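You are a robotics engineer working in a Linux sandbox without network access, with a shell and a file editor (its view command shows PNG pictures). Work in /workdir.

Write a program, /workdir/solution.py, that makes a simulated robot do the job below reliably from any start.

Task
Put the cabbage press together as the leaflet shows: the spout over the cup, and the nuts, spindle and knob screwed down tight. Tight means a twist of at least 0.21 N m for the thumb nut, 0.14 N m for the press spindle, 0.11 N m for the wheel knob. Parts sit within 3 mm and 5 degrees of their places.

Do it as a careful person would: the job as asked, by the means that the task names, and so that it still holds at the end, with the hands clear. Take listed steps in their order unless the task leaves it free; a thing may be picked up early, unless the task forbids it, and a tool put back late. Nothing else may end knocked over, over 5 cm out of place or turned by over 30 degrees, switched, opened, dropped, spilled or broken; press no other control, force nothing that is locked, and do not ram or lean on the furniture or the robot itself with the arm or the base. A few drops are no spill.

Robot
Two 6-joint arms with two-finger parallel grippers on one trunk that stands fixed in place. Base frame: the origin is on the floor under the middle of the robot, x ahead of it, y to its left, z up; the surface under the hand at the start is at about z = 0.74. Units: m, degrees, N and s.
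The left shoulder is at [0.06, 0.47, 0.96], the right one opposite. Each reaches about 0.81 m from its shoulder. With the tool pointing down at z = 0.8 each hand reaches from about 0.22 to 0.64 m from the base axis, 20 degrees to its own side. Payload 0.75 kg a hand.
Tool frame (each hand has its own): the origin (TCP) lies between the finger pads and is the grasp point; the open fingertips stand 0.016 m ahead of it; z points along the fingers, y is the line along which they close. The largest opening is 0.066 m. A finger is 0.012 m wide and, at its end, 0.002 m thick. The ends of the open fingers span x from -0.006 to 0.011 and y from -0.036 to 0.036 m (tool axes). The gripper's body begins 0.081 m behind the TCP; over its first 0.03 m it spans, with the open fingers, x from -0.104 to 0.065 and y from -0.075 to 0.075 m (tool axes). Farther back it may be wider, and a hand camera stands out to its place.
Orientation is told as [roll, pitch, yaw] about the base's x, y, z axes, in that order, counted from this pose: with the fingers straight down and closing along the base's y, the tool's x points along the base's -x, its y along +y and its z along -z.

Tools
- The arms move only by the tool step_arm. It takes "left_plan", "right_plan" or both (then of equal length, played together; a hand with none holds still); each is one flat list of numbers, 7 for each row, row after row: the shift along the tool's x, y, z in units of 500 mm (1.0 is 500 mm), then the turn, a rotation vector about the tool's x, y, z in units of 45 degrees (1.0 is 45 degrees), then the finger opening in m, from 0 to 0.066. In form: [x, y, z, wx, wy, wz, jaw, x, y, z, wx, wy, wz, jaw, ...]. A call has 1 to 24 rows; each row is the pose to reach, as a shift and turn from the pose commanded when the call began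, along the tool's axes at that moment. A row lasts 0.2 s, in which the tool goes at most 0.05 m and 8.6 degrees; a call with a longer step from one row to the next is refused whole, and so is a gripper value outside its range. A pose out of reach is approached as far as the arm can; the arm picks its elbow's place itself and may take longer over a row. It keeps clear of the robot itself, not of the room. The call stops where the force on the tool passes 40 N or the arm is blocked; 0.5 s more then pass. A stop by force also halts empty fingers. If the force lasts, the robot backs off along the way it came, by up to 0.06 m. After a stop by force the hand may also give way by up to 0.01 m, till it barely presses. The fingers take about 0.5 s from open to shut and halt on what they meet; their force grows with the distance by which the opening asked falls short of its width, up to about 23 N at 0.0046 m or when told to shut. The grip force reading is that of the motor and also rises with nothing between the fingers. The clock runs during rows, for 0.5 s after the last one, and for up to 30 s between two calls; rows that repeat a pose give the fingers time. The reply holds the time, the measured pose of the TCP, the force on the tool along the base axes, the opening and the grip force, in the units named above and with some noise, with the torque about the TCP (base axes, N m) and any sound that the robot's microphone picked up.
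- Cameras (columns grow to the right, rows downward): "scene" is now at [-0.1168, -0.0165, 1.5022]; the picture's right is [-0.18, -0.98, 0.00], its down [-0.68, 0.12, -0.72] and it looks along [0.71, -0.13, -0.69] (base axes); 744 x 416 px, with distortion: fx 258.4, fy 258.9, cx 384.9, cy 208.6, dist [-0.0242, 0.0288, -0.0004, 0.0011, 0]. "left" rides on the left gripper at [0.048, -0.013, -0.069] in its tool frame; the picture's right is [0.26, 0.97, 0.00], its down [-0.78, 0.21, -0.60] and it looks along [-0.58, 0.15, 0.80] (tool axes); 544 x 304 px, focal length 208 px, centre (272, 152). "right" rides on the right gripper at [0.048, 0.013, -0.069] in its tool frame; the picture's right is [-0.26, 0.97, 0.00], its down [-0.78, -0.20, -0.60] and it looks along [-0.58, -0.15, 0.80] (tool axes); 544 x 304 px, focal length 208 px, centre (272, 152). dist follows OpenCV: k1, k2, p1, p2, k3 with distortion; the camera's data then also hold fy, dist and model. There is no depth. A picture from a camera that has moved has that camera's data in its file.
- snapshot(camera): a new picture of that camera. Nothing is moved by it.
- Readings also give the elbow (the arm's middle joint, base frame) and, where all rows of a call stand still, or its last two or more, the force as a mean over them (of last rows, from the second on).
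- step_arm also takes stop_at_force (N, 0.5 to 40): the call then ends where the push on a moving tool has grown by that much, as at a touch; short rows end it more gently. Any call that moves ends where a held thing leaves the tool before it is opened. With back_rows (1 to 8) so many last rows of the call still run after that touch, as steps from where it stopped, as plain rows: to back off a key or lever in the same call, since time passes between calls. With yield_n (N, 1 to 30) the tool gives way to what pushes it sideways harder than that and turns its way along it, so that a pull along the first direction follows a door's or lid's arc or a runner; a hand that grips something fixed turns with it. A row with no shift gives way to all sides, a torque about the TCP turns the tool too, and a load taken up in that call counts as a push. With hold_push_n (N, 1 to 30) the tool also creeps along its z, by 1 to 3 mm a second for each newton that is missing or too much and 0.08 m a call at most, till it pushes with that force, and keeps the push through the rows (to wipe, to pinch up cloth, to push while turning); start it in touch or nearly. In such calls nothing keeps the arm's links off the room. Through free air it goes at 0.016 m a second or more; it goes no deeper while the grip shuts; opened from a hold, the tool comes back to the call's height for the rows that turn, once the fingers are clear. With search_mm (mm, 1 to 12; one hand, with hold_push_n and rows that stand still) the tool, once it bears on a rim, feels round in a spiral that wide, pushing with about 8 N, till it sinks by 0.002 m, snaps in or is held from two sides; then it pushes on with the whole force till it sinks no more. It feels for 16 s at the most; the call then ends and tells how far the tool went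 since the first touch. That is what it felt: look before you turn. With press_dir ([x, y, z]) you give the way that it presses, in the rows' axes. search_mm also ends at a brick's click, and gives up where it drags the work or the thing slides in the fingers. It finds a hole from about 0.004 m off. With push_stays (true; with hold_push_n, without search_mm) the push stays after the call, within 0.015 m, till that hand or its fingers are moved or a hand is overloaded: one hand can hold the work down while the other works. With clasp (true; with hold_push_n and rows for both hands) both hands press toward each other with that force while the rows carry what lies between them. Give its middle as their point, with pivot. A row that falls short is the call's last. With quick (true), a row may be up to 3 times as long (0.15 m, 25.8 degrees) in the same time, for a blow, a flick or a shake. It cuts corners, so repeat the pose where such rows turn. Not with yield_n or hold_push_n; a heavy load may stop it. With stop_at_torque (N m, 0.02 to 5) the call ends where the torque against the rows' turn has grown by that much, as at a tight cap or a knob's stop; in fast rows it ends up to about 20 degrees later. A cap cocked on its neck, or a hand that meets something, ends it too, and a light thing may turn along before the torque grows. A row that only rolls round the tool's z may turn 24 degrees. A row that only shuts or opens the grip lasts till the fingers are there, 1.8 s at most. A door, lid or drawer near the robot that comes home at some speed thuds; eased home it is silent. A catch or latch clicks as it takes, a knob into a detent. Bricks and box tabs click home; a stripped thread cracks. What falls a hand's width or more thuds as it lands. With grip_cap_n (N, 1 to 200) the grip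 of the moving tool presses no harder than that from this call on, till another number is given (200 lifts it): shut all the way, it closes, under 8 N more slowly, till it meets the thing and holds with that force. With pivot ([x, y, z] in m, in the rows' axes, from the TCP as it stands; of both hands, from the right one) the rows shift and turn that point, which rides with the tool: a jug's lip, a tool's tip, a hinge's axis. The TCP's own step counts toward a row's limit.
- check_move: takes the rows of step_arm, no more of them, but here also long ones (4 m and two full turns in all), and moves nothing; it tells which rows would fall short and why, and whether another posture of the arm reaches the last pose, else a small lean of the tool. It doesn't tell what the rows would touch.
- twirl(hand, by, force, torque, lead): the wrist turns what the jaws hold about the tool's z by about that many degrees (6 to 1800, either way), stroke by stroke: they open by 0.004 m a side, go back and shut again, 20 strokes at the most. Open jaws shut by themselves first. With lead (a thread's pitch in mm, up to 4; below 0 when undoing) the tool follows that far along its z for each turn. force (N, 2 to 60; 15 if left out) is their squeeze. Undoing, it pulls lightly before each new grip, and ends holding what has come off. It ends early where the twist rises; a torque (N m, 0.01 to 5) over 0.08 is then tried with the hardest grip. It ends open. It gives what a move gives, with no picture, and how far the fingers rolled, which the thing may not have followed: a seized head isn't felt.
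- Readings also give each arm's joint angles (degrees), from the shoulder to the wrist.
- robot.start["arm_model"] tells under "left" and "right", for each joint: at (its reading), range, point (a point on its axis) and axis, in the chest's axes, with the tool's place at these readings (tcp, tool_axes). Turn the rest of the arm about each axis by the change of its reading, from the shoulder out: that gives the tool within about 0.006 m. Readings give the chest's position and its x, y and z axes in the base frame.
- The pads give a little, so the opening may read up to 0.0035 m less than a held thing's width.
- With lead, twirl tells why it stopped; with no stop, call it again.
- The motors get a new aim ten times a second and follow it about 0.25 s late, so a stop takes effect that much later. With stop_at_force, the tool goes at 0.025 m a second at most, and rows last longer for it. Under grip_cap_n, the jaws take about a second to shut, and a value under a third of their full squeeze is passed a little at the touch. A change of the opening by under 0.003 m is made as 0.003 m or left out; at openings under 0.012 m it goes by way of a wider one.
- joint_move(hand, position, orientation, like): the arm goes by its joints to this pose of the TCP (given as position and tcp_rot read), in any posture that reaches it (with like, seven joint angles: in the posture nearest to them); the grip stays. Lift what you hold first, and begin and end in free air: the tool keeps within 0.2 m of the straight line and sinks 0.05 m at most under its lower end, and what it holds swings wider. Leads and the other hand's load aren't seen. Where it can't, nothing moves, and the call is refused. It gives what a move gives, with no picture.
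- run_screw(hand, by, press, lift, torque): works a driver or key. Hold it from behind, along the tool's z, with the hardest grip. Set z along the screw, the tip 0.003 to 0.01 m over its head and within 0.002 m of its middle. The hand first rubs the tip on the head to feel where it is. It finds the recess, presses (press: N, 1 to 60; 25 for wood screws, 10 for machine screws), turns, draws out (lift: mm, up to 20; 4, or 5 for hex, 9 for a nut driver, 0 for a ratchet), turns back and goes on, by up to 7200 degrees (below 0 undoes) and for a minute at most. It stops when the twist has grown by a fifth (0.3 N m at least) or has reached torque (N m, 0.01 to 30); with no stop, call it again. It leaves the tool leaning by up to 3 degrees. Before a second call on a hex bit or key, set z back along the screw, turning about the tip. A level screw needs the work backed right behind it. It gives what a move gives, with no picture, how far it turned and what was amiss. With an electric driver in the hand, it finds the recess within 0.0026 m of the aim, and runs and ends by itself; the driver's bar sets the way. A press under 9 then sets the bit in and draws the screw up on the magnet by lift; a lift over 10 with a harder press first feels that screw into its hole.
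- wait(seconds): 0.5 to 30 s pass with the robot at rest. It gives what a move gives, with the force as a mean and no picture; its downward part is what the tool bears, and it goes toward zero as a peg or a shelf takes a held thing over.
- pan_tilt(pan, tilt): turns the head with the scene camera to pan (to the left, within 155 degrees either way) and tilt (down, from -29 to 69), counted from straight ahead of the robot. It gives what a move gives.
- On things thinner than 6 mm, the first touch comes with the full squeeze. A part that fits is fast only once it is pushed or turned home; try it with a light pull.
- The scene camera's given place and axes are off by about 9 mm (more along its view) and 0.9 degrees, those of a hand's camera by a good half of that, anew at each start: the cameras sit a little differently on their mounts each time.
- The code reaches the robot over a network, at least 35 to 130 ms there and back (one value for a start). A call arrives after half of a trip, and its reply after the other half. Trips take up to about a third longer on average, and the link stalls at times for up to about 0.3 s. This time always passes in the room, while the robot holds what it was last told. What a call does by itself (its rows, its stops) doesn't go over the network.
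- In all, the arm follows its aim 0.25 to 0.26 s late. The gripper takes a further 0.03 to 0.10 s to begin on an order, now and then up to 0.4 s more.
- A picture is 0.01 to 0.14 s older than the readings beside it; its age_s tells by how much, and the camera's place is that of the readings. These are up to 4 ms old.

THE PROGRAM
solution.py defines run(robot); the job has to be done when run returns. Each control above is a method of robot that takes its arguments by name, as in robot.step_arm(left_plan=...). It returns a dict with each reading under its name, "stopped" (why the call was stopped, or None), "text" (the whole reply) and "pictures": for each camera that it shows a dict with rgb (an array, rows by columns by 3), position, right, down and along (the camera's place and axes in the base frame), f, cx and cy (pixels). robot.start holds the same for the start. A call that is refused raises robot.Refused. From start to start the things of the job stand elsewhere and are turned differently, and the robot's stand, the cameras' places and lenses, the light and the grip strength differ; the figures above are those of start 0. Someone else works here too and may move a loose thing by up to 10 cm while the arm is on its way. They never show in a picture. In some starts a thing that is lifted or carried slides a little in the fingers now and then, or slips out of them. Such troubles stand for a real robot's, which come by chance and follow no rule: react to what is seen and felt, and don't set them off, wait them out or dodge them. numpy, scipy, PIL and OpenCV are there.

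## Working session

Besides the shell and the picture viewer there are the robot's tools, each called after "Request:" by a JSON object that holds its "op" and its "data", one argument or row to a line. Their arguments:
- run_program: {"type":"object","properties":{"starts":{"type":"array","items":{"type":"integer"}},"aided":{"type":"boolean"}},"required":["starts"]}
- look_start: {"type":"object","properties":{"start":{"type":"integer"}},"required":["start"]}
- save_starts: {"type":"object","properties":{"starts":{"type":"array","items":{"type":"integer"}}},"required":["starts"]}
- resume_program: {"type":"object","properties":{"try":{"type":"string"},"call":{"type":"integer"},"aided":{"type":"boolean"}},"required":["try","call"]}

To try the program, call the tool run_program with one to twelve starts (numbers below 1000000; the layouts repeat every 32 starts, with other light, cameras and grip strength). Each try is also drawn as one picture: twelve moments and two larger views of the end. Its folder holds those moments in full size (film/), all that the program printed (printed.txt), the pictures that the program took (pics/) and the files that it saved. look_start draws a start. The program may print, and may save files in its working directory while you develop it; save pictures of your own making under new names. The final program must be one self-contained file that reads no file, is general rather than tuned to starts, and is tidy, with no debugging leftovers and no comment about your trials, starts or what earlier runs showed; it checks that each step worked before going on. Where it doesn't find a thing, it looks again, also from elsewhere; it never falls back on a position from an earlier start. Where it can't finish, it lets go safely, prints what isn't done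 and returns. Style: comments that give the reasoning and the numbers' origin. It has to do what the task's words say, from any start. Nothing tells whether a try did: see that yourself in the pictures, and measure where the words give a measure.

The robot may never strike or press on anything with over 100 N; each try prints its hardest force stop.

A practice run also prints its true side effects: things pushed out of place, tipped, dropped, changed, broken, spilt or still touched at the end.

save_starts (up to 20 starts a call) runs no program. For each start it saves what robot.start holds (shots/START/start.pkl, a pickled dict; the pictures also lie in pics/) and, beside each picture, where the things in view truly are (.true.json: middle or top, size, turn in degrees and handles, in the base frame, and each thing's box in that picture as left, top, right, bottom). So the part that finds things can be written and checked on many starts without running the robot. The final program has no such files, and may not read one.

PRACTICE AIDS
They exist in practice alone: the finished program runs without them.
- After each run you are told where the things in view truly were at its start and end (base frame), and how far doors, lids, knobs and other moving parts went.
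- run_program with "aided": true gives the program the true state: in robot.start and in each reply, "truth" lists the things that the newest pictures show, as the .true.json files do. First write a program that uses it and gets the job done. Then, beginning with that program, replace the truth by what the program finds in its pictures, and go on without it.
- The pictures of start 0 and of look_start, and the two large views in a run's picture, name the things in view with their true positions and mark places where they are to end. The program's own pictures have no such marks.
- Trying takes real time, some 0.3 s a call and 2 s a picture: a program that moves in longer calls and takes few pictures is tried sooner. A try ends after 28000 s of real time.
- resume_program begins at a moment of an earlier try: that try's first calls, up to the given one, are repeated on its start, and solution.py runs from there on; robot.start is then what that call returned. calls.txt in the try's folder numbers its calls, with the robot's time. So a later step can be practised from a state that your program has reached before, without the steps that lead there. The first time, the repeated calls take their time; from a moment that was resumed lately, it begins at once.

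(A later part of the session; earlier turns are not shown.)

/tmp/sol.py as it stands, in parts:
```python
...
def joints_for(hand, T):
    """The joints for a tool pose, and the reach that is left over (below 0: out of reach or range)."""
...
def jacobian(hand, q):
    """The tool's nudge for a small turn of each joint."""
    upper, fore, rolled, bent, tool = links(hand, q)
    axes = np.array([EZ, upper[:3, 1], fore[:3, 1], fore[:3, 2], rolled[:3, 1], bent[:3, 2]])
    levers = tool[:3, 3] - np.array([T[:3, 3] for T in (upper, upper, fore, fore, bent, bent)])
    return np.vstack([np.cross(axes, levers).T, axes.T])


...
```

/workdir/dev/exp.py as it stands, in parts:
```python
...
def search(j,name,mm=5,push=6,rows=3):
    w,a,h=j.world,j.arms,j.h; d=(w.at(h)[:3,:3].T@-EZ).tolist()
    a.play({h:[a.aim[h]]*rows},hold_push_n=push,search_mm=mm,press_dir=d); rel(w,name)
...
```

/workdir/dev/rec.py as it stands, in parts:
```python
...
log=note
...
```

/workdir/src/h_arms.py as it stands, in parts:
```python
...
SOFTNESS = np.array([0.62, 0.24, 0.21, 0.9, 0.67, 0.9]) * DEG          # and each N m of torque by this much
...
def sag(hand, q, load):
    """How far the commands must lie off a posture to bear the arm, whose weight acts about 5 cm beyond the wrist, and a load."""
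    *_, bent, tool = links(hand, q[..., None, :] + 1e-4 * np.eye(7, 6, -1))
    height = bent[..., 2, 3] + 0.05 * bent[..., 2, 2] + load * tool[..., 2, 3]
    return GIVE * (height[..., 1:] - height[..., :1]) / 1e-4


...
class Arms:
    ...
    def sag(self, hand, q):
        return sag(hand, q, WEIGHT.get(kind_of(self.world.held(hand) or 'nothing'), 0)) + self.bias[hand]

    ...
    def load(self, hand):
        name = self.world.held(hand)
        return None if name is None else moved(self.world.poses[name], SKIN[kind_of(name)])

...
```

```bash
cd /workdir; L=runs/062_start233/log.txt; n=$(grep -n "ACTION slide" $L | tail -9 | head -1 | cut -d: -f1); sed -n "$n,\$p" $L | grep "SLID\|ACTION\|TROUBLE\|L n=.*R n=\|TRUTH press base" | cut -c1-200 | head -90
```

```text
ACTION slide base [ 0.457 -0.16   0.74 ] t 489.9
      #270 t=512.1  L n=1 p=[459.7  44.  822.4] F=[-7.5, 9.6, 2.9] w=7.6/33.2 R n=1 p=[ 456.9 -127.2  810.6] F=[-6.6, -4.7, 3.3] w=7.6/32.9   
      #271 t=514.6  L n=9 p=[465.9  25.2 821.5] F=[1.5, 19.4, -0.7] w=7.6/33.1 R n=9 p=[ 453.3 -146.7  810.6] F=[5.5, 15.9, 0.3] w=7.9/32.9   
   SLID 1 5 [[-6.2, -5.1], [3.6, -4.4]]
      #272 t=516.0  L n=4 p=[468.4   2.6 821.2] F=[-1.3, 23.9, 1.1] w=7.6/33.1 R n=4 p=[ 451.9 -169.6  810.5] F=[1.7, 16.7, 0.4] w=7.9/33.2   
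   SLID 2 5 [[-8.8, -6.4], [5.0, -5.4]]
      #273 t=517.5  L n=4 p=[461.9 -26.3 820.6] F=[-5.3, 26.1, 2.7] w=7.6/33.1 R n=4 p=[ 456.  -199.2  810.1] F=[0.4, 14.4, 0.3] w=7.9/33.0   
   SLID 3 5 [[-2.4, -1.4], [0.9, 0.3]]
      #274 t=518.9  L n=4 p=[457.5 -51.5 820.4] F=[-7.5, 28.7, 1.3] w=7.6/33.2 R n=4 p=[ 458.6 -224.8  809.8] F=[3.4, 14.3, -0.6] w=7.6/33.1   
   SLID 4 5 [[2.0, -0.1], [-1.7, 1.9]]
      #275 t=520.1  L n=3 p=[455.6 -77.1 819.8] F=[-6.5, 28.7, 1.3] w=7.9/32.9 R n=3 p=[ 459.4 -250.6  809.9] F=[2.9, 15.0, -0.5] w=7.6/33.3   
   SLID 5 5 [[3.9, 1.5], [-2.4, 3.8]]
      #276 t=521.1  L n=2 p=[455.7 -77.1 820.3] F=[8.2, -12.4, -0.8] w=7.6/33.3 R n=2 p=[ 459.2 -250.   810. ] F=[-5.8, -0.6, 2.6] w=7.6/33.3   
      #277 t=522.6  L n=1 p=[455.9 -76.7 820.3] F=[-0.1, 2.5, 1.0] w=35.6/0.1 R n=1 p=[ 460.1 -250.3  810.2] F=[-3.3, -1.2, 2.4] w=35.6/0.1   
ACTION put sleeve right ('right', np.float64(0.4), array([ 0.46 , -0.246,  0.754]), 'tilt', 20) t 525.5
ACTION put sleeve left ('right', np.float64(0.8), array([ 0.454, -0.076,  0.754]), 'tilt', 30) t 579.4
ACTION put beam ('right', np.float64(-0.1), array([ 0.457, -0.162,  0.875]), 'tilt', 0) t 661.9
ACTION put nut left ('right', np.float64(0.1), array([ 0.454, -0.077,  0.898]), 'tilt', 10) t 707.2
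ACTION put nut right ('right', np.float64(0.3), array([ 0.459, -0.247,  0.898]), 'tilt', 0) t 871.9
ACTION put spindle ('right', np.float64(2.2), array([ 0.456, -0.162,  0.891]), 'tilt', 60) t 1041.1
ACTION put wheel ('right', np.float64(-0.0), array([ 0.456, -0.162,  0.916]), 'tilt', 0) t 1171.9
ACTION relay knob ('left', np.float64(1.9), array([0.444, 0.002, 0.74 ]), 'tilt', 20) t 1207.3
ACTION put knob ('right', np.float64(0.6), array([ 0.456, -0.162,  0.938]), 'tilt', 20) t 1231.8
ACTION slide base [ 0.588 -0.049  0.74 ] t 1367.4
      #818 t=1390.6  L n=1 p=[454.2 -76.1 801.9] F=[-6.1, 7.2, 2.3] w=18.5/32.6 R n=1 p=[ 458.9 -248.1  820.3] F=[-6.5, -4.7, 4.6] w=18.8/32.8   
      #819 t=1394.1  L n=14 p=[459.5 -71.6 802.7] F=[-19.0, -2.7, -1.9] w=17.5/32.9 R n=14 p=[ 478.8 -233.6  818.8] F=[-14.2, -10.4, -2.1] w=16.2/32.7   
   SLID 1 7 [[14.0, 11.8], [-1.6, 1.6]]
      #820 t=1395.2  L n=5 p=[463.4 -68.1 802.2] F=[-5.9, 6.8, 3.3] w=17.5/33.3 R n=5 p=[ 486.3 -229.6  818.9] F=[13.2, 6.9, -8.0] w=15.8/33.2  STOP stopped in row 3 (left hand): the arm was blocked; 
   SLID 2 7 [[29.3, 24.4], [9.2, 13.8]]
      #821 t=1396.0  L n=1 p=[463.3 -68.2 802.2] F=[1.5, -2.0, -8.2] w=17.5/32.8 R n=1 p=[ 486.3 -229.5  819. ] F=[9.3, 5.0, -12.1] w=15.8/32.7   
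      #822 t=1397.0  L n=1 p=[463.8 -68.4 804.1] F=[0.8, -1.0, -6.6] w=36.3/0.0 R n=1 p=[ 486.4 -228.5  822.9] F=[5.1, 3.1, -5.1] w=36.0/0.1   
TROUBLE sliding the press: stopped in row 3 (left hand): the arm was blocked; the commanded pose is now the measured one
        TRUTH press base [0.43, -0.161, 0.823] yaw -88.0 tilt 0 [0.74, 0.907] 
ACTION slide base [ 0.588 -0.049  0.74 ] t 1421.8
      #845 t=1441.1  L n=1 p=[463.3 -66.1 800. ] F=[-8.3, 11.1, 5.5] w=18.5/33.2 R n=1 p=[ 483.7 -236.6  819.7] F=[-7.6, -4.1, 4.8] w=18.2/32.9   
      #846 t=1444.4  L n=13 p=[467.9 -63.2 800.5] F=[-14.3, -4.0, 1.0] w=18.2/33.6 R n=13 p=[ 500.1 -224.7  819.3] F=[-8.5, -9.9, -4.0] w=15.8/33.2   
   SLID 1 7 [[13.2, 12.0], [-1.6, 2.6]]
      #847 t=1445.5  L n=5 p=[470.2 -60.8 800.3] F=[-1.7, 1.6, 0.7] w=18.2/33.2 R n=5 p=[ 505.1 -221.9  819.4] F=[9.3, 4.3, -5.1] w=15.8/33.6  STOP stopped in row 3 (left hand): the arm was blocked; t
   SLID 2 7 [[28.7, 24.4], [8.1, 14.4]]
      #848 t=1446.3  L n=1 p=[470.2 -60.9 800.2] F=[-3.6, 2.3, -5.9] w=18.2/33.4 R n=1 p=[ 505.3 -221.9  819.5] F=[8.1, 3.6, -11.2] w=15.8/32.9   
      #849 t=1447.4  L n=1 p=[471.2 -62.  802.2] F=[0.2, 0.2, -5.1] w=36.0/0.0 R n=1 p=[ 506.8 -221.4  824.7] F=[6.4, 1.3, -4.6] w=35.6/0.1   
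TROUBLE sliding the press: stopped in row 3 (left hand): the arm was blocked; the commanded pose is now the measured one
        TRUTH press base [0.447, -0.152, 0.823] yaw -83.0 tilt 0 [0.74, 0.907] 
ACTION slide base [ 0.588 -0.049  0.74 ] t 1471.9
      #872 t=1491.0  L n=1 p=[470.9 -60.6 800.6] F=[-9.3, 10.8, 5.2] w=18.2/33.2 R n=1 p=[ 502.1 -229.8  820. ] F=[-8.2, -4.3, 4.4] w=18.2/32.8   
      #873 t=1494.2  L n=13 p=[478.2 -56.1 801.3] F=[-16.9, -3.9, 1.1] w=18.2/32.7 R n=13 p=[ 517.7 -218.4  819.3] F=[-18.2, -11.0, -2.9] w=17.8/33.2   
   SLID 1 6 [[12.3, 12.0], [-1.3, 4.0]]
      #874 t=1495.4  L n=5 p=[483.1 -51.4 800.9] F=[-4.0, 4.9, 2.2] w=18.2/33.1 R n=5 p=[ 523.1 -214.3  819.2] F=[10.1, 4.4, -3.3] w=17.8/33.2  STOP stopped in row 3 (left hand): the arm was blocked; 
   SLID 2 6 [[27.0, 23.5], [7.5, 15.5]]
      #875 t=1496.2  L n=1 p=[483.  -51.5 801. ] F=[2.0, -2.3, -7.8] w=18.2/32.8 R n=1 p=[ 523.1 -214.3  819.5] F=[10.7, 4.6, -11.0] w=17.8/33.0   
      #876 t=1497.2  L n=1 p=[483.7 -52.5 804.8] F=[5.5, -4.1, -5.6] w=36.0/0.1 R n=1 p=[ 524.3 -213.9  825. ] F=[6.0, 2.2, -6.5] w=35.6/0.1   
TROUBLE sliding the press: stopped in row 3 (left hand): the arm was blocked; the commanded pose is now the measured one
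        TRUTH press base [0.461, -0.147, 0.823] yaw -79.0 tilt 0 [0.74, 0.907] 
ACTION slide base [ 0.588 -0.049  0.74 ] t 1521.7
      #899 t=1540.7  L n=1 p=[483.1 -49.5 800.8] F=[-8.5, 8.0, 2.7] w=18.5/33.1 R n=1 p=[ 521.5 -218.6  820. ] F=[-4.0, -3.5, 4.1] w=17.8/33.3   
      #900 t=1544.2  L n=14 p=[491.2 -43.7 801.6] F=[-26.7, 3.8, 3.8] w=18.2/33.0 R n=14 p=[ 537.1 -208.4  819.8] F=[-15.7, -12.4, -1.7] w=17.8/33.3   
   SLID 1 5 [[12.9, 12.1], [-2.5, 6.0]]
      #901 t=1545.5  L n=5 p=[496.8 -39.4 801.1] F=[-4.3, 4.1, 0.5] w=18.2/32.6 R n=5 p=[ 543.5 -204.5  820.1] F=[8.8, 2.2, -0.6] w=17.8/33.0  STOP stopped in row 4 (left hand): the arm was blocked; t
   SLID 2 5 [[28.4, 25.4], [4.3, 18.5]]
      #902 t=1546.3  L n=1 p=[496.6 -39.5 801.1] F=[1.7, -0.8, -8.2] w=18.2/32.9 R n=1 p=[ 543.4 -204.5  820.2] F=[4.7, 3.1, -8.4] w=17.8/32.7   
      #903 t=1547.4  L n=1 p=[497.4 -40.9 805. ] F=[5.7, -3.8, -5.3] w=36.3/0.1 R n=1 p=[ 543.5 -204.1  823.4] F=[3.1, 1.6, -6.1] w=35.6/0.1   
TROUBLE sliding the press: stopped in row 4 (left hand): the arm was blocked; the commanded pose is now the measured one
        TRUTH press base [0.477, -0.138, 0.823] yaw -76.0 tilt 0 [0.74, 0.907] 
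ACTION slide base [ 0.589 -0.049  0.74 ] t 1571.6
      #926 t=1590.4  L n=1 p=[496.6 -38.9 801.6] F=[-8.6, 9.8, 4.0] w=18.2/32.4 R n=1 p=[ 543.6 -204.6  820.7] F=[-3.7, -2.5, 4.5] w=17.8/33.0   
      #927 t=1593.9  L n=14 p=[505.3 -32.4 802.4] F=[-27.8, 3.6, 3.0] w=18.2/32.8 R n=14 p=[ 557.8 -193.   820.4] F=[-14.7, -11.9, -2.6] w=17.8/33.5   
   SLID 1 4 [[14.2, 13.1], [-3.1, 5.1]]
      #928 t=1595.1  L n=6 p=[509.1 -28.9 801.9] F=[-2.6, 3.4, 1.8] w=18.2/32.8 R n=6 p=[ 561.4 -190.3  820.3] F=[11.0, 3.2, -1.9] w=17.8/32.3  STOP stopped in row 3 (left hand): the arm was blocked; 
   SLID 2 4 [[33.5, 28.8], [4.4, 19.4]]
      #929 t=1595.9  L n=1 p=[508.9 -29.1 802. ] F=[3.9, -4.3, -8.0] w=18.2/32.9 R n=1 p=[ 561.2 -190.3  820.5] F=[4.4, 2.6, -9.5] w=17.8/32.8   
      #930 t=1596.9  L n=1 p=[511.  -30.8 809.5] F=[6.5, -4.9, -6.1] w=36.3/0.1 R n=1 p=[ 561.4 -190.4  823.3] F=[2.5, 1.9, -6.0] w=35.6/0.1   
TROUBLE sliding the press: stopped in row 3 (left hand): the arm was blocked; the commanded pose is now the measured one
        TRUTH press base [0.495, -0.127, 0.823] yaw -74.0 tilt 0 [0.74, 0.907] 
ACTION slide base [ 0.589 -0.05   0.74 ] t 1620.9
      #953 t=1640.3  L n=1 p=[509.1 -28.1 802.2] F=[-11.0, 8.5, 4.8] w=18.5/32.9 R n=1 p=[ 560.8 -192.5  821.8] F=[-9.5, -4.8, 4.5] w=17.8/32.5   
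      #954 t=1643.8  L n=14 p=[514.  -23.8 802.8] F=[-23.6, 0.4, 1.2] w=18.2/32.7 R n=14 p=[ 570.  -184.8  822. ] F=[-19.7, -13.8, -2.1] w=17.8/32.7   
   SLID 1 4 [[14.9, 12.8], [-2.2, 5.9]]
      #955 t=1645.0  L n=5 p=[518.6 -20.  802.4] F=[-2.4, 2.8, 0.7] w=18.2/33.3 R n=5 p=[ 574.4 -181.6  822.2] F=[8.7, 3.3, -1.2] w=17.8/33.0  STOP stopped in row 3 (left hand): the arm was blocked; t
   SLID 2 4 [[30.2, 25.6], [0.3, 16.8]]
      #956 t=1646.1  L n=1 p=[518.3 -20.1 802.5] F=[7.8, -4.5, -10.0] w=18.2/32.6 R n=1 p=[ 574.2 -181.4  822.4] F=[7.4, 3.0, -9.7] w=17.8/32.8   
      #957 t=1647.2  L n=1 p=[520.6 -21.  809.5] F=[7.0, -5.4, -6.4] w=36.3/0.1 R n=1 p=[ 576.1 -180.7  828.5] F=[7.2, 2.9, -4.7] w=35.6/0.0   
TROUBLE sliding the press: stopped in row 3 (left hand): the arm was blocked; the commanded pose is now the measured one
        TRUTH press base [0.51, -0.116, 0.823] yaw -72.0 tilt 0 [0.74, 0.907] 
ACTION slide base [ 0.589 -0.05   0.74 ] t 1671.2
      #981 t=1691.5  L n=1 p=[518.2 -19.  800.5] F=[-8.8, 7.1, 3.1] w=18.5/32.9 R n=1 p=[ 573.7 -184.   820.9] F=[-0.6, 0.3, 2.4] w=17.8/32.5   
      #982 t=1695.0  L n=14 p=[525.9 -13.1 801.3] F=[-25.6, 0.5, 1.1] w=18.2/32.9 R n=14 p=[ 583.2 -174.9  821.3] F=[-14.7, -14.2, -3.1] w=17.8/33.0   
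   SLID 1 3 [[15.6, 14.1], [-4.5, 5.7]]
      #983 t=1697.4  L n=6 p=[527.3 -13.8 800.4] F=[-28.0, 15.1, 10.0] w=18.2/33.0 R n=6 p=[ 585.8 -174.5  820.4] F=[-29.3, -19.4, 10.1] w=17.8/33.2   
   SLID 2 3 [[37.8, 33.7], [-2.3, 21.1]]
      #984 t=1698.7  L n=7 p=[528.7 -15.1 799.9] F=[-4.5, 4.7, 3.0] w=17.8/33.1 R n=7 p=[ 590.4 -171.4  819.5] F=[9.4, 4.3, -1.5] w=17.8/33.3  STOP stopped in row 4 (left hand): the force on the tool 
```

```bash
cd /workdir/dev; cat haul2.py | head -40; cat ../src/b_chain.py | sed -n 1,84p
```

```text
import sys,glob,re; sys.path[:0]=['/workdir/dev','/workdir/src']
from rec import *
from h_arms import *
X,Y,G=[],[],[]
for d in sorted(glob.glob(f'/workdir/runs/05[45]_start*')):
    f=open(d+'/lag.pkl','rb'); L=[]
    while True:
        try: L.append(pickle.load(f))
        except EOFError: break
    for a,b in zip(L,L[1:]):
        n,hs,q,held,stop,F,aim=b
        if len(hs)<2 or stop: continue
        for h in hs:
            J=jacobian(h,q[h])[:3]; X.append(-np.array(F[h])@J); G.append(sag(h,q[h],0)/DEG); Y.append((joints_for(h,aim[h])[0]-q[h])/DEG)
X,Y,G=map(np.array,(X,Y,G))
for j in range(6):
    A=np.c_[X[:,j],G[:,j]+1e-9,np.ones(len(X))]; c=np.linalg.lstsq(A,Y[:,j],rcond=None)[0]; print(j,c.round(3),'model',round(SOFTNESS[j]/DEG,3),'res',(Y[:,j]-A@c).std().round(2),'of',Y[:,j].std().round(2))
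from a_geometry import *

# ----------------------------------------------------------------------------
# The arms' kinematics, as robot.start["arm_model"] gives them. Joints, in radians:
# waist, shoulder, elbow, forearm roll, wrist pitch, wrist roll. All functions take
# one posture or an array of them.
# ----------------------------------------------------------------------------

HANDS = ('left', 'right')
OTHER = dict(left='right', right='left')
SHOULDER = dict(left=np.array([0.06, 0.47, 0.96]), right=np.array([0.06, -0.47, 0.96]))
UPPER_ARM, FOREARM, HAND = np.array([0.0595, 0, 0.3]), 0.3, 0.1997
REACH = size(UPPER_ARM) + FOREARM                                  # shoulder to wrist, stretched
# Inside the joints' ranges by more than their offsets; the wrist stays bent one way, so it never flips.
JOINT_LOW = np.array([-120, -60, 0, -85, 17, -166]) * DEG
JOINT_HIGH = np.array([120, 67, 150, 85, 120, 166]) * DEG
FINGERS_DOWN = np.diag([-1.0, 1.0, -1.0])


def about(axis, angles):
    """Rotation matrices about the x, y or z axis (0, 1, 2)."""
    c, s = np.cos(angles), np.sin(angles)
    i, j = (axis + 1) % 3, (axis + 2) % 3
    R = np.zeros(np.shape(angles) + (3, 3))
    R[..., axis, axis], R[..., i, i], R[..., j, j], R[..., j, i], R[..., i, j] = 1, c, c, s, -s
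    return R


def aimed(heading, tilt, roll=0.0):
    """Tool axes with the fingers tilted from straight down toward a heading."""
    return about(2, heading) @ about(1, -np.asarray(tilt)) @ FINGERS_DOWN @ about(2, roll)


def heading_to(hand, point):
    way = point - SHOULDER[hand]
    return np.arctan2(way[..., 1], way[..., 0])


def range_to(hand, point):
    return np.linalg.norm(point[..., :2] - SHOULDER[hand][:2], axis=-1)


def links(hand, q):
    """The poses of upper arm, forearm, rolled forearm, wrist and tool."""
    waist = about(2, q[..., 0])
    upper, fore = waist @ about(1, q[..., 1]), waist @ about(1, q[..., 1] + q[..., 2])
    rolled = fore @ about(2, q[..., 3])
    bent = rolled @ about(1, q[..., 4])
    elbow = SHOULDER[hand] + upper @ UPPER_ARM
    wrist = elbow + FOREARM * fore[..., 2]
    return (pose(SHOULDER[hand], upper), pose(elbow, fore), pose(wrist, rolled), pose(wrist, bent),
            pose(wrist + HAND * bent[..., 2], bent @ about(2, q[..., 5])))


def tool_at(hand, q):
    return links(hand, q)[-1]


def joints_for(hand, T):
    """The joints for a tool pose, and the reach that is left over (below 0: out of reach or range)."""
    wrist = T[..., :3, 3] - HAND * T[..., :3, 2] - SHOULDER[hand]
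    far, upper, crook = np.linalg.norm(wrist, axis=-1), size(UPPER_ARM), np.arctan2(*UPPER_ARM[::2])
    bend = np.arccos(np.clip((far ** 2 - upper ** 2 - FOREARM ** 2) / (2 * upper * FOREARM), -1, 1))
    waist = np.arctan2(wrist[..., 1], wrist[..., 0])
    rise = (np.arctan2(np.hypot(wrist[..., 0], wrist[..., 1]), wrist[..., 2])
            - np.arctan2(FOREARM * np.sin(bend), upper + FOREARM * np.cos(bend)))
    M = np.swapaxes(about(2, waist) @ about(1, rise + bend), -1, -2) @ T[..., :3, :3]
    q = np.stack([waist, rise - crook, bend + crook, np.arctan2(M[..., 1, 2], M[..., 0, 2]),
                  np.arccos(np.clip(M[..., 2, 2], -1, 1)), np.arctan2(M[..., 2, 1], -M[..., 2, 0])], -1)
    inside = np.minimum(q - JOINT_LOW, JOINT_HIGH - q).min(-1)
    return q, np.where(inside > 0, REACH - far, np.minimum(inside, REACH - far))


def jacobian(hand, q):
    """The tool's nudge for a small turn of each joint."""
    upper, fore, rolled, bent, tool = links(hand, q)
    axes = np.array([EZ, upper[:3, 1], fore[:3, 1], fore[:3, 2], rolled[:3, 1], bent[:3, 2]])
    levers = tool[:3, 3] - np.array([T[:3, 3] for T in (upper, upper, fore, fore, bent, bent)])
    return np.vstack([np.cross(axes, levers).T, axes.T])


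def read_pose(reading, hand):
    axes = Rotation.from_euler('xyz', reading[hand + '_tcp_rot'], degrees=True).as_matrix() @ FINGERS_DOWN
    return pose(reading[hand + '_position'], axes)
```

```bash
cd /workdir/dev; export OMP_NUM_THREADS=1 OPENBLAS_NUM_THREADS=1; cat > haul3.py <<'EOF'
"""For each haul stretch: force on each hand from the arms' bend, joint errors, and whether the next one was blocked."""
import sys,glob,re; sys.path[:0]=['/workdir/dev','/workdir/src']
from rec import *
from h_arms import *
for d in sys.argv[1:]:
    d=glob.glob(f'/workdir/runs/{d}')[0]
    f=open(d+'/lag.pkl','rb'); L={}
    while True:
        try: r=pickle.load(f); L[r[0]]=r
        except EOFError: break
    lines=open(d+'/log.txt').read().split('\n'); print(d)
    for k,l in enumerate(lines):
        if l.startswith('ACTION'): act=l
        if 'SLID' in l:
            n=int(re.search(r'#(\d+)',lines[k-1]).group(1)); _,hs,q,held,stop,F,aim=L[n]
            if l.split()[1]=='1': print(' ',act)
            if stop: print('    STOP',lines[k-1].split('STOP')[1][:70]); continue
            s=''
            for h in hs:
                e=joints_for(h,aim[h])[0]-q[h]; g=sag(h,q[h],0); J=jacobian(h,q[h])
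                w=np.linalg.solve(J.T,(e-g)/SOFTNESS)
                s+=f' {h[0]} e={np.round((e)/DEG,1)} f={w[:3].round(0)} F={-np.round(F[h])}'
            print('   ',l.split()[1],s, l[l.index('['):])
EOF
python3 haul3.py 062_start233 062_start230 | cut -c1-250 | sed 's/  */ /g' | head -64
```

```text
/workdir/runs/062_start233
 ACTION slide base [ 0.457 -0.04 0.74 ] t 235.2
 1 l e=[-3.3 -2. 0.5 -0.5 1. 0.2] f=[-55. 23. 7.] F=[-24. 7. 5.] r e=[ 2.9 -1.5 0.2 -0.7 1.3 0.3] f=[-20. -1. 8.] F=[-18. -2. -0.] [[-1.7, 0.1], [-0.2, 1.4]]
 2 l e=[-3.4 -1.9 0.4 -0.5 1.1 0.3] f=[-42. 16. 6.] F=[-21. 5. 4.] r e=[ 3. -1.6 0.6 -0.4 0.8 0.2] f=[-34. -6. 8.] F=[-18. -2. -0.] [[-1.2, -1.0], [-0.3, 0.7]]
 3 l e=[-3.5 -1.9 0.5 -0. 1.2 -0. ] f=[-38. 14. 9.] F=[-19. 5. 5.] r e=[ 3. -1.5 0.5 -0.6 0.9 0.3] f=[-26. -3. 8.] F=[-19. -3. 0.] [[-1.6, -0.9], [-0.3, 1.2]]
 4 l e=[-3.6 -1.8 0.4 0. 1.1 0.1] f=[-33. 10. 7.] F=[-21. 6. 6.] r e=[ 3. -1.4 0.4 -1. 1.2 0.4] f=[-18. -0. 10.] F=[-18. -2. -0.] [[-0.7, -1.9], [-0.1, 0.7]]
 5 l e=[-3.6 -1.6 0. 0.2 1.3 -0.1] f=[-19. 2. 7.] F=[-20. 4. 6.] r e=[ 2.9 -1.3 0.4 -0.9 1.1 0.5] f=[-19. -1. 10.] F=[-17. -2. 0.] [[0.2, -2.0], [0.6, 0.4]]
 6 l e=[-3.6 -1.5 0.1 0.2 1.3 -0. ] f=[-19. 2. 7.] F=[-18. 2. 0.] r e=[ 2.9 -1.3 0.5 -0.6 0.8 0.1] f=[-23. -2. 7.] F=[-17. -1. -0.] [[-0.3, -1.6], [0.5, 1.4]]
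 ACTION slide base [ 0.457 -0.16 0.74 ] t 489.9
 1 l e=[-4.5 -0.9 -1.8 -0.1 -1.5 0.5] f=[ 12. -36. -2.] F=[ -2. -19. 1.] r e=[-4.3 -1.3 0.6 -0.4 -1. -0.3] f=[-16. -25. 4.] F=[ -6. -16. -0.] [[-6.2, -5.1], [3.6, -4.4]]
 2 l e=[-5.2 -1. -1.6 0.4 -1.4 -0.1] f=[ 2. -29. -5.] F=[ 1. -24. -1.] r e=[-4.9 -1.2 0.5 -0.3 -1.2 -0.6] f=[-15. -26. 2.] F=[ -2. -17. -0.] [[-8.8, -6.4], [5.0, -5.4]]
 3 l e=[-5. -1.1 -1.6 0.2 -1.5 -0.1] f=[ 4. -31. -4.] F=[ 5. -26. -3.] r e=[-4.7 -1.2 0.5 0.3 -1.3 -0.7] f=[-18. -24. -1.] F=[ -0. -14. -0.] [[-2.4, -1.4], [0.9, 0.3]]
 4 l e=[-4.7 -0.9 -2.1 0.2 -1.3 -0. ] f=[ 16. -51. -5.] F=[ 8. -29. -1.] r e=[-4.5 -1.2 0.4 -0.2 -1.2 -0.2] f=[-13. -22. 5.] F=[ -3. -14. 1.] [[2.0, -0.1], [-1.7, 1.9]]
 5 l e=[-4.3 -0.9 -2.2 -0.4 -1.3 0.6] f=[ 27. -66. -3.] F=[ 6. -29. -1.] r e=[-4.2 -1.2 0.4 0. -1.1 -0.5] f=[-15. -20. 1.] F=[ -3. -15. 0.] [[3.9, 1.5], [-2.4, 3.8]]
 ACTION slide base [ 0.588 -0.049 0.74 ] t 1367.4
 1 l e=[ 7.4 -1.5 -1.4 -0.3 -1.3 0.6] f=[26. 3. -2.] F=[19. 3. 2.] r e=[ 1.7 -1.5 -2.1 1.1 -0.1 -0.4] f=[19. 15. 1.] F=[14. 10. 2.] [[14.0, 11.8], [-1.6, 1.6]]
 STOP stopped in row 3 (left hand): the arm was blocked; the commanded pose
 ACTION slide base [ 0.588 -0.049 0.74 ] t 1421.8
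 1 l e=[ 7.4 -1.6 -1.5 0.3 -1.5 -0.6] f=[36. -8. 3.] F=[14. 4. -1.] r e=[ 1.6 -1.4 -2.1 1. 0.3 -1.2] f=[20. 12. -4.] F=[ 8. 10. 4.] [[13.2, 12.0], [-1.6, 2.6]]
 STOP stopped in row 3 (left hand): the arm was blocked; the commanded pose
 ACTION slide base [ 0.588 -0.049 0.74 ] t 1471.9
 1 l e=[ 7.3 -1.7 -1.2 -0.5 -1.4 0.2] f=[19. 9. -0.] F=[17. 4. -1.] r e=[ 1.8 -1.3 -2.2 1.7 0.4 -0.2] f=[25. 15. -3.] F=[18. 11. 3.] [[12.3, 12.0], [-1.3, 4.0]]
 STOP stopped in row 3 (left hand): the arm was blocked; the commanded pose
 ACTION slide base [ 0.588 -0.049 0.74 ] t 1521.7
 1 l e=[ 7.1 -1.4 -1.7 -0.3 -1.5 -0.6] f=[ 39. -10. -1.] F=[27. -4. -4.] r e=[ 2.2 -1.4 -2. 1.9 0.1 -0.6] f=[20. 15. -4.] F=[16. 12. 2.] [[12.9, 12.1], [-2.5, 6.0]]
 STOP stopped in row 4 (left hand): the arm was blocked; the commanded pose
 ACTION slide base [ 0.589 -0.049 0.74 ] t 1571.6
 1 l e=[ 7.4 -1.5 -1.6 -0.8 -1.5 -0.2] f=[33. -4. -3.] F=[28. -4. -3.] r e=[ 2.3 -1.5 -1.9 1.9 -0.1 -0.3] f=[19. 15. -2.] F=[15. 12. 3.] [[14.2, 13.1], [-3.1, 5.1]]
 STOP stopped in row 3 (left hand): the arm was blocked; the commanded pose
 ACTION slide base [ 0.589 -0.05 0.74 ] t 1620.9
 1 l e=[ 7.4 -1.4 -1.7 -0.7 -1.5 -0. ] f=[35. -4. -4.] F=[24. -0. -1.] r e=[ 2.7 -1.4 -2.2 1.5 -0.3 0.2] f=[32. 21. -0.] F=[20. 14. 2.] [[14.9, 12.8], [-2.2, 5.9]]
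 STOP stopped in row 3 (left hand): the arm was blocked; the commanded pose
 ACTION slide base [ 0.589 -0.05 0.74 ] t 1671.2
 1 l e=[ 7.5 -1.5 -1.5 -1.2 -1.8 0.4] f=[23. 6. -5.] F=[26. -0. -1.] r e=[ 2.8 -1.5 -2.1 1.7 0.2 -0.1] f=[29. 19. -1.] F=[15. 14. 3.] [[15.6, 14.1], [-4.5, 5.7]]
 2 l e=[10.5 -1. -2.2 -2. -3.6 0.4] f=[ 49. -6. -15.] F=[ 28. -15. -10.] r e=[ 4.7 -0.4 -4.1 2.4 -0.9 0.4] f=[ 90. 48. -10.] F=[ 29. 19. -10.] [[37.8, 33.7], [-2.3, 21.1]]
 STOP stopped in row 4 (left hand): the force on the tool passed its limit 
 ACTION slide base [ 0.59 -0.05 0.74] t 1724.4
 STOP stopped in row 13 (left hand): the arm was blocked; the commanded pos
/workdir/runs/062_start230
 ACTION slide base [0.452 0.03 0.74 ] t 155.5
 1 l e=[-3.3 -1.7 0.6 0.2 1.2 0.3] f=[-38. 5. 8.] F=[-19. 1. 5.] r e=[ 2.5 -1.7 -0. 0.2 1.5 -0.1] f=[-25. -11. 5.] F=[-26. -10. 1.] [[-0.4, -0.9], [1.5, -0.3]]
 2 l e=[-3.4 -1.6 0.4 0.3 1.1 -0.3] f=[-28. 1. 9.] F=[-17. -0. 4.] r e=[ 2.5 -1.7 0.2 -0. 1.1 0.4] f=[-28. -11. 7.] F=[-23. -9. -1.] [[0.1, -1.5], [1.4, -0.3]]
 3 l e=[-3.4 -1.6 0.6 0.2 1.2 0.1] f=[-31. 3. 7.] F=[-20. 0. -1.] r e=[ 2.4 -1.6 0.2 0.2 1. -0.1] f=[-27. -11. 5.] F=[-20. -9. -1.] [[-0.7, -1.3], [1.5, 0.2]]
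 4 l e=[-3.5 -1.5 0.6 0.2 1.3 0.3] f=[-30. 3. 6.] F=[-18. 1. 0.] r e=[ 2.4 -1.6 0.3 -0.3 1.1 0. ] f=[-25. -10. 7.] F=[-19. -8. 0.] [[-1.5, -1.6], [0.1, 0.1]]
 5 l e=[-3.8 -1.5 0.6 0.7 1. -0. ] f=[-27. 1. 10.] F=[-18. -1. -0.] r e=[ 2.4 -1.6 0.4 -0.6 1.3 0.5] f=[-21. -7. 10.] F=[-16. -6. -1.] [[-1.5, -2.0], [-0.6, 0.1]]
 6 l e=[-3.8 -1.4 0.6 0.4 1.3 0.3] f=[-27. 2. 7.] F=[-16. -2. -0.] r e=[ 2.4 -1.7 0.9 0.2 0.9 -0.4] f=[-37. -19. 5.] F=[-16. -7. -1.] [[-1.5, -1.8], [-0.7, 0.7]]
 ACTION slide base [ 0.452 -0.01 0.74 ] t 377.7
 1 l e=[-4.4 -0.7 -1.7 0.2 -1.4 0.2] f=[ 7. -29. -3.] F=[ 3. -20. -2.] r e=[-4.3 -1.4 0.6 -0.1 1.2 0. ] f=[ -6. -31. 4.] F=[ -1. -17. -0.] [[-4.9, -4.9], [4.3, -5.0]]
 2 l e=[-5.1 -0.8 -1.4 0.5 -1.4 -0.1] f=[ -0. -25. -5.] F=[ 1. -21. -2.] r e=[-5. -1.2 0.6 -0.4 1.2 0.5] f=[ -4. -32. -1.] F=[ 1. -18. 0.] [[-7.8, -6.2], [6.2, -6.5]]
 3 l e=[-4.9 -0.9 -1.4 0.4 -1.3 -0.1] f=[ -1. -23. -4.] F=[ 0. -18. -2.] r e=[-4.8 -1.1 0.4 -0.3 1. 0.4] f=[ -1. -28. -1.] F=[ 1. -16. 0.] [[-5.7, 3.7], [5.9, 3.6]]
 ACTION slide base [ 0.452 -0.09 0.74 ] t 868.6
 1 l e=[-4.2 -1.7 -2. 0.7 -0.9 1.4] f=[ 11. -32. 10.] F=[ 4. -21. 1.] r e=[-3.4 -2.2 0.2 -0.7 -0.4 0.4] f=[-13. -22. 15.] F=[ -7. -16. 6.] [[-3.7, -1.8], [2.1, -1.6]]
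 2 l e=[-4.5 -1.8 -2. 0.4 -0.9 1.4] f=[ 10. -32. 11.] F=[ 5. -22. -0.] r e=[-3.7 -2.1 0.2 -0.4 -0.7 0. ] f=[-15. -23. 13.] F=[ -7. -15. 6.] [[-4.4, -2.6], [3.4, -2.6]]
 3 l e=[-5.2 -1.8 -2. 0.9 -0.6 0.5] f=[ 4. -33. 5.] F=[ 5. -24. -1.] r e=[-4.4 -1.9 -0.1 -0.6 -0.7 -0.1] f=[ -7. -22. 12.] F=[ -4. -16. 6.] [[-6.8, -5.0], [5.3, -4.8]]
 4 l e=[-4.8 -2. -2. 0.5 -1.3 0.7] f=[ 6. -31. 7.] F=[ 5. -27. 1.] r e=[-4. -1.8 -0.1 -0.4 -1. 0.2] f=[ -7. -19. 11.] F=[ -1. -12. 4.] [[-1.5, -2.1], [1.2, 0.4]]
 ACTION slide base [0.586 0.052 0.74 ] t 1359.0
 1 l e=[ 6.8 -2.4 -0.8 -0. -1.2 -0.3] f=[ 8. 18. 12.] F=[ 7. 12. 3.] r e=[ 1.8 -1.6 -2.6 0.3 0.2 -0.4] f=[31. 21. 4.] F=[14. 12. 6.] [[9.5, 10.9], [-4.7, 5.2]]
 STOP stopped in row 5 (left hand): the arm was blocked; the commanded pose
 ACTION slide base [0.586 0.051 0.74 ] t 1413.4
 1 l e=[ 6.5 -1.8 -1. -0.2 -1.5 0.1] f=[14. 12. 4.] F=[13. 8. -3.] r e=[ 0.9 -1.6 -2. 1.7 0.6 -0.3] f=[19. 13. -2.] F=[14. 13. 2.] [[7.7, 9.1], [0.3, -1.8]]
 2 l e=[ 6.9 -1.5 -1.3 -0.8 -1.4 0.2] f=[19. 10. -1.] F=[22. 4. -3.] r e=[ 1.3 -1.7 -2. 1.2 0.4 -0. ] f=[23. 16. 1.] F=[14. 12. 3.] [[6.4, 9.4], [-2.4, -1.4]]
 STOP stopped in row 4 (left hand): the arm was blocked; the commanded pose
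 ACTION slide base [0.587 0.051 0.74 ] t 1462.2
 1 l e=[ 6.4 -1.6 -1.1 -0.6 -1.5 0.6] f=[11. 14. -2.] F=[16. 6. 1.] r e=[ 1.3 -1.6 -2.3 1.6 0.3 0. ] f=[31. 21. -3.] F=[14. 11. 2.] [[7.5, 9.0], [0.7, -1.3]]
```

```bash
cd /workdir; L=runs/062_start235/log.txt; grep -n "ACTION\|TROUBLE\|TRUTH column\|TRUTH peg\|====\|SURE\|REFUTED" $L | sed -n '/relay nut left/,$p' | cut -c1-190 | head -80
```

```text
654:ACTION relay nut left ('left', np.float64(1.1), array([0.392, 0.267, 0.74 ]), 'tilt', 0) t 356.9
686:TROUBLE the left hand was stopped: stopped in row 1 (left hand): the held thing left the tool; the commanded pose is now the measured one
691:        TRUTH column sleeve [0.619, -0.083, 0.812] yaw -89.0 tilt 0 [0.752, 0.873] 
692:        TRUTH column sleeve [0.62, -0.138, 0.812] yaw -89.0 tilt 0 [0.752, 0.873] 
699:        TRUTH peg board [0.62, -0.143, 0.758] yaw -89.0 tilt 0 [0.74, 0.776] 
703:==== ['sleeve right'] None after call 182 t=376.5 cpu=169
759:   SURE nut left 0.88 62
771:==== ['sleeve right'] None after call 198 t=404.4 cpu=174
772:ACTION relay nut right ('right', np.float64(2.2), array([ 0.332, -0.183,  0.74 ]), 'tilt', 0) t 404.4
815:==== ['sleeve right'] None after call 217 t=430.6 cpu=181
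816:ACTION relay beam ('right', np.float64(0.7), array([ 0.518, -0.202,  0.74 ]), 'tilt', 0) t 430.6
855:==== ['sleeve right'] None after call 235 t=458.1 cpu=190
856:ACTION relay sleeve left ('right', np.float64(4.3), array([0.332, 0.147, 0.74 ]), 'tilt', 40) t 458.1
884:        TRUTH column sleeve [0.332, 0.147, 0.842] yaw -64.0 tilt 1 [0.781, 0.903] 
885:        TRUTH column sleeve [0.62, -0.139, 0.812] yaw -89.0 tilt 0 [0.752, 0.873] 
896:        TRUTH column sleeve [0.184, 0.137, 0.055] yaw -45.0 tilt 90 [0.042, 0.068] 
897:        TRUTH column sleeve [0.62, -0.139, 0.812] yaw -89.0 tilt 0 [0.752, 0.873] 
898:==== ['sleeve right'] None after call 253 t=489.0 cpu=201
899:ACTION slide base [ 0.405 -0.04   0.74 ] t 489.0
958:==== ['sleeve right'] None after call 276 t=525.9 cpu=209
959:ACTION put sleeve right ('right', np.float64(0.8), array([ 0.409, -0.125,  0.754]), 'tilt', 30) t 525.9
1001:        TRUTH column sleeve [0.184, 0.137, 0.055] yaw -45.0 tilt 90 [0.042, 0.068] 
1002:        TRUTH column sleeve [0.403, -0.129, 0.995] yaw 22.0 tilt 0 [0.934, 1.055] 
1021:        TRUTH column sleeve [0.184, 0.137, 0.055] yaw -45.0 tilt 90 [0.042, 0.068] 
1022:        TRUTH column sleeve [0.405, -0.128, 0.977] yaw 22.0 tilt 0 [0.917, 1.037] 
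1043:        TRUTH column sleeve [0.184, 0.137, 0.055] yaw -45.0 tilt 90 [0.042, 0.068] 
1044:        TRUTH column sleeve [0.405, -0.126, 0.961] yaw 22.0 tilt 2 [0.9, 1.022] 
1066:        TRUTH column sleeve [0.184, 0.137, 0.055] yaw -45.0 tilt 90 [0.042, 0.068] 
1067:        TRUTH column sleeve [0.404, -0.127, 0.814] yaw 22.0 tilt 1 [0.754, 0.875] 
1086:        TRUTH column sleeve [0.184, 0.137, 0.055] yaw -45.0 tilt 90 [0.042, 0.068] 
1087:        TRUTH column sleeve [0.404, -0.128, 0.814] yaw 22.0 tilt 0 [0.754, 0.875] 
1089:==== ['sleeve left'] None after call 310 t=576.9 cpu=222
1090:ACTION put sleeve left ('left', np.float64(0.2), array([0.402, 0.046, 0.754]), 'tilt', 10) t 576.9
1095:TROUBLE the sleeve left is not where it was
1100:        TRUTH column sleeve [0.184, 0.137, 0.055] yaw -45.0 tilt 90 [0.042, 0.068] 
1101:        TRUTH column sleeve [0.404, -0.128, 0.814] yaw 22.0 tilt 0 [0.754, 0.875] 
1109:        TRUTH peg board [0.62, -0.145, 0.758] yaw -89.0 tilt 0 [0.74, 0.776] 
1111:==== ['sleeve left'] None after call 312 t=586.1 cpu=227
1228:   SURE sleeve left 0.68 51
1238:==== ['sleeve left'] None after call 334 t=648.0 cpu=244
1239:ACTION put sleeve left ('left', np.float64(0.4), array([0.401, 0.046, 0.754]), 'tilt', 20) t 648.0
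1265:TROUBLE the grip on the sleeve left is 1 mm wide
1270:        TRUTH column sleeve [0.404, -0.128, 0.814] yaw 22.0 tilt 0 [0.754, 0.875] 
1278:        TRUTH peg board [0.62, -0.145, 0.758] yaw -89.0 tilt 0 [0.74, 0.776] 
1281:==== ['sleeve left'] None after call 346 t=669.5 cpu=249
1337:   SURE sleeve left 0.54 71
1347:==== ['sleeve left'] None after call 361 t=699.1 cpu=254
1348:ACTION put sleeve left ('left', np.float64(0.9), array([0.401, 0.046, 0.754]), 'tilt', 30) t 699.1
1365:TROUBLE the grip on the sleeve left is 1 mm wide
1370:        TRUTH column sleeve [0.404, -0.128, 0.814] yaw 22.0 tilt 0 [0.754, 0.875] 
1379:        TRUTH peg board [0.62, -0.145, 0.758] yaw -89.0 tilt 0 [0.74, 0.776] 
1382:==== ['sleeve left'] None after call 369 t=718.5 cpu=259
1438:   SURE sleeve left 0.45 80
1448:==== ['sleeve left'] None after call 382 t=741.8 cpu=263
1449:ACTION put sleeve left ('left', np.float64(1.0), array([0.401, 0.046, 0.754]), 'tilt', 30) t 741.8
1470:TROUBLE the grip on the sleeve left is 1 mm wide
1475:        TRUTH column sleeve [0.404, -0.128, 0.814] yaw 22.0 tilt 0 [0.754, 0.875] 
1484:        TRUTH peg board [0.62, -0.145, 0.758] yaw -89.0 tilt 0 [0.74, 0.776] 
1487:==== ['sleeve left'] None after call 392 t=770.9 cpu=268
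1565:   SURE sleeve left 0.48 69
1575:==== ['sleeve left'] None after call 409 t=809.7 cpu=274
1576:ACTION put sleeve left ('left', np.float64(1.4), array([0.401, 0.046, 0.754]), 'tilt', 30) t 809.7
1596:TROUBLE the grip on the sleeve left is 1 mm wide
1601:        TRUTH column sleeve [0.404, -0.128, 0.814] yaw 22.0 tilt 0 [0.754, 0.875] 
1610:        TRUTH peg board [0.62, -0.145, 0.758] yaw -89.0 tilt 0 [0.74, 0.776] 
1612:==== ['sleeve left'] None after call 418 t=824.6 cpu=278
1687:   SURE sleeve left 0.68 86
1697:==== ['sleeve left'] None after call 436 t=862.9 cpu=283
1698:ACTION slide base [0.539 0.108 0.74 ] t 862.9
1740:TROUBLE sliding the press: stopped in row 4 (right hand): the force on the tool passed its limit at 40 N (the readings are from after the stop); the commanded pose is now the measured o
1745:        TRUTH column sleeve [0.404, -0.128, 0.814] yaw 22.0 tilt 0 [0.754, 0.875] 
1753:        TRUTH peg board [0.62, -0.145, 0.758] yaw -89.0 tilt 0 [0.74, 0.776] 
1755:==== ['sleeve left'] None after call 454 t=896.0 cpu=284
1780:==== ['sleeve left'] None after call 465 t=915.7 cpu=284
1781:ACTION slide base [0.54  0.108 0.74 ] t 915.7
1861:        TRUTH column sleeve [0.544, 0.009, 0.814] yaw 10.0 tilt 0 [0.754, 0.875] 
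1870:        TRUTH peg board [0.62, -0.145, 0.758] yaw -89.0 tilt 0 [0.74, 0.776] 
```

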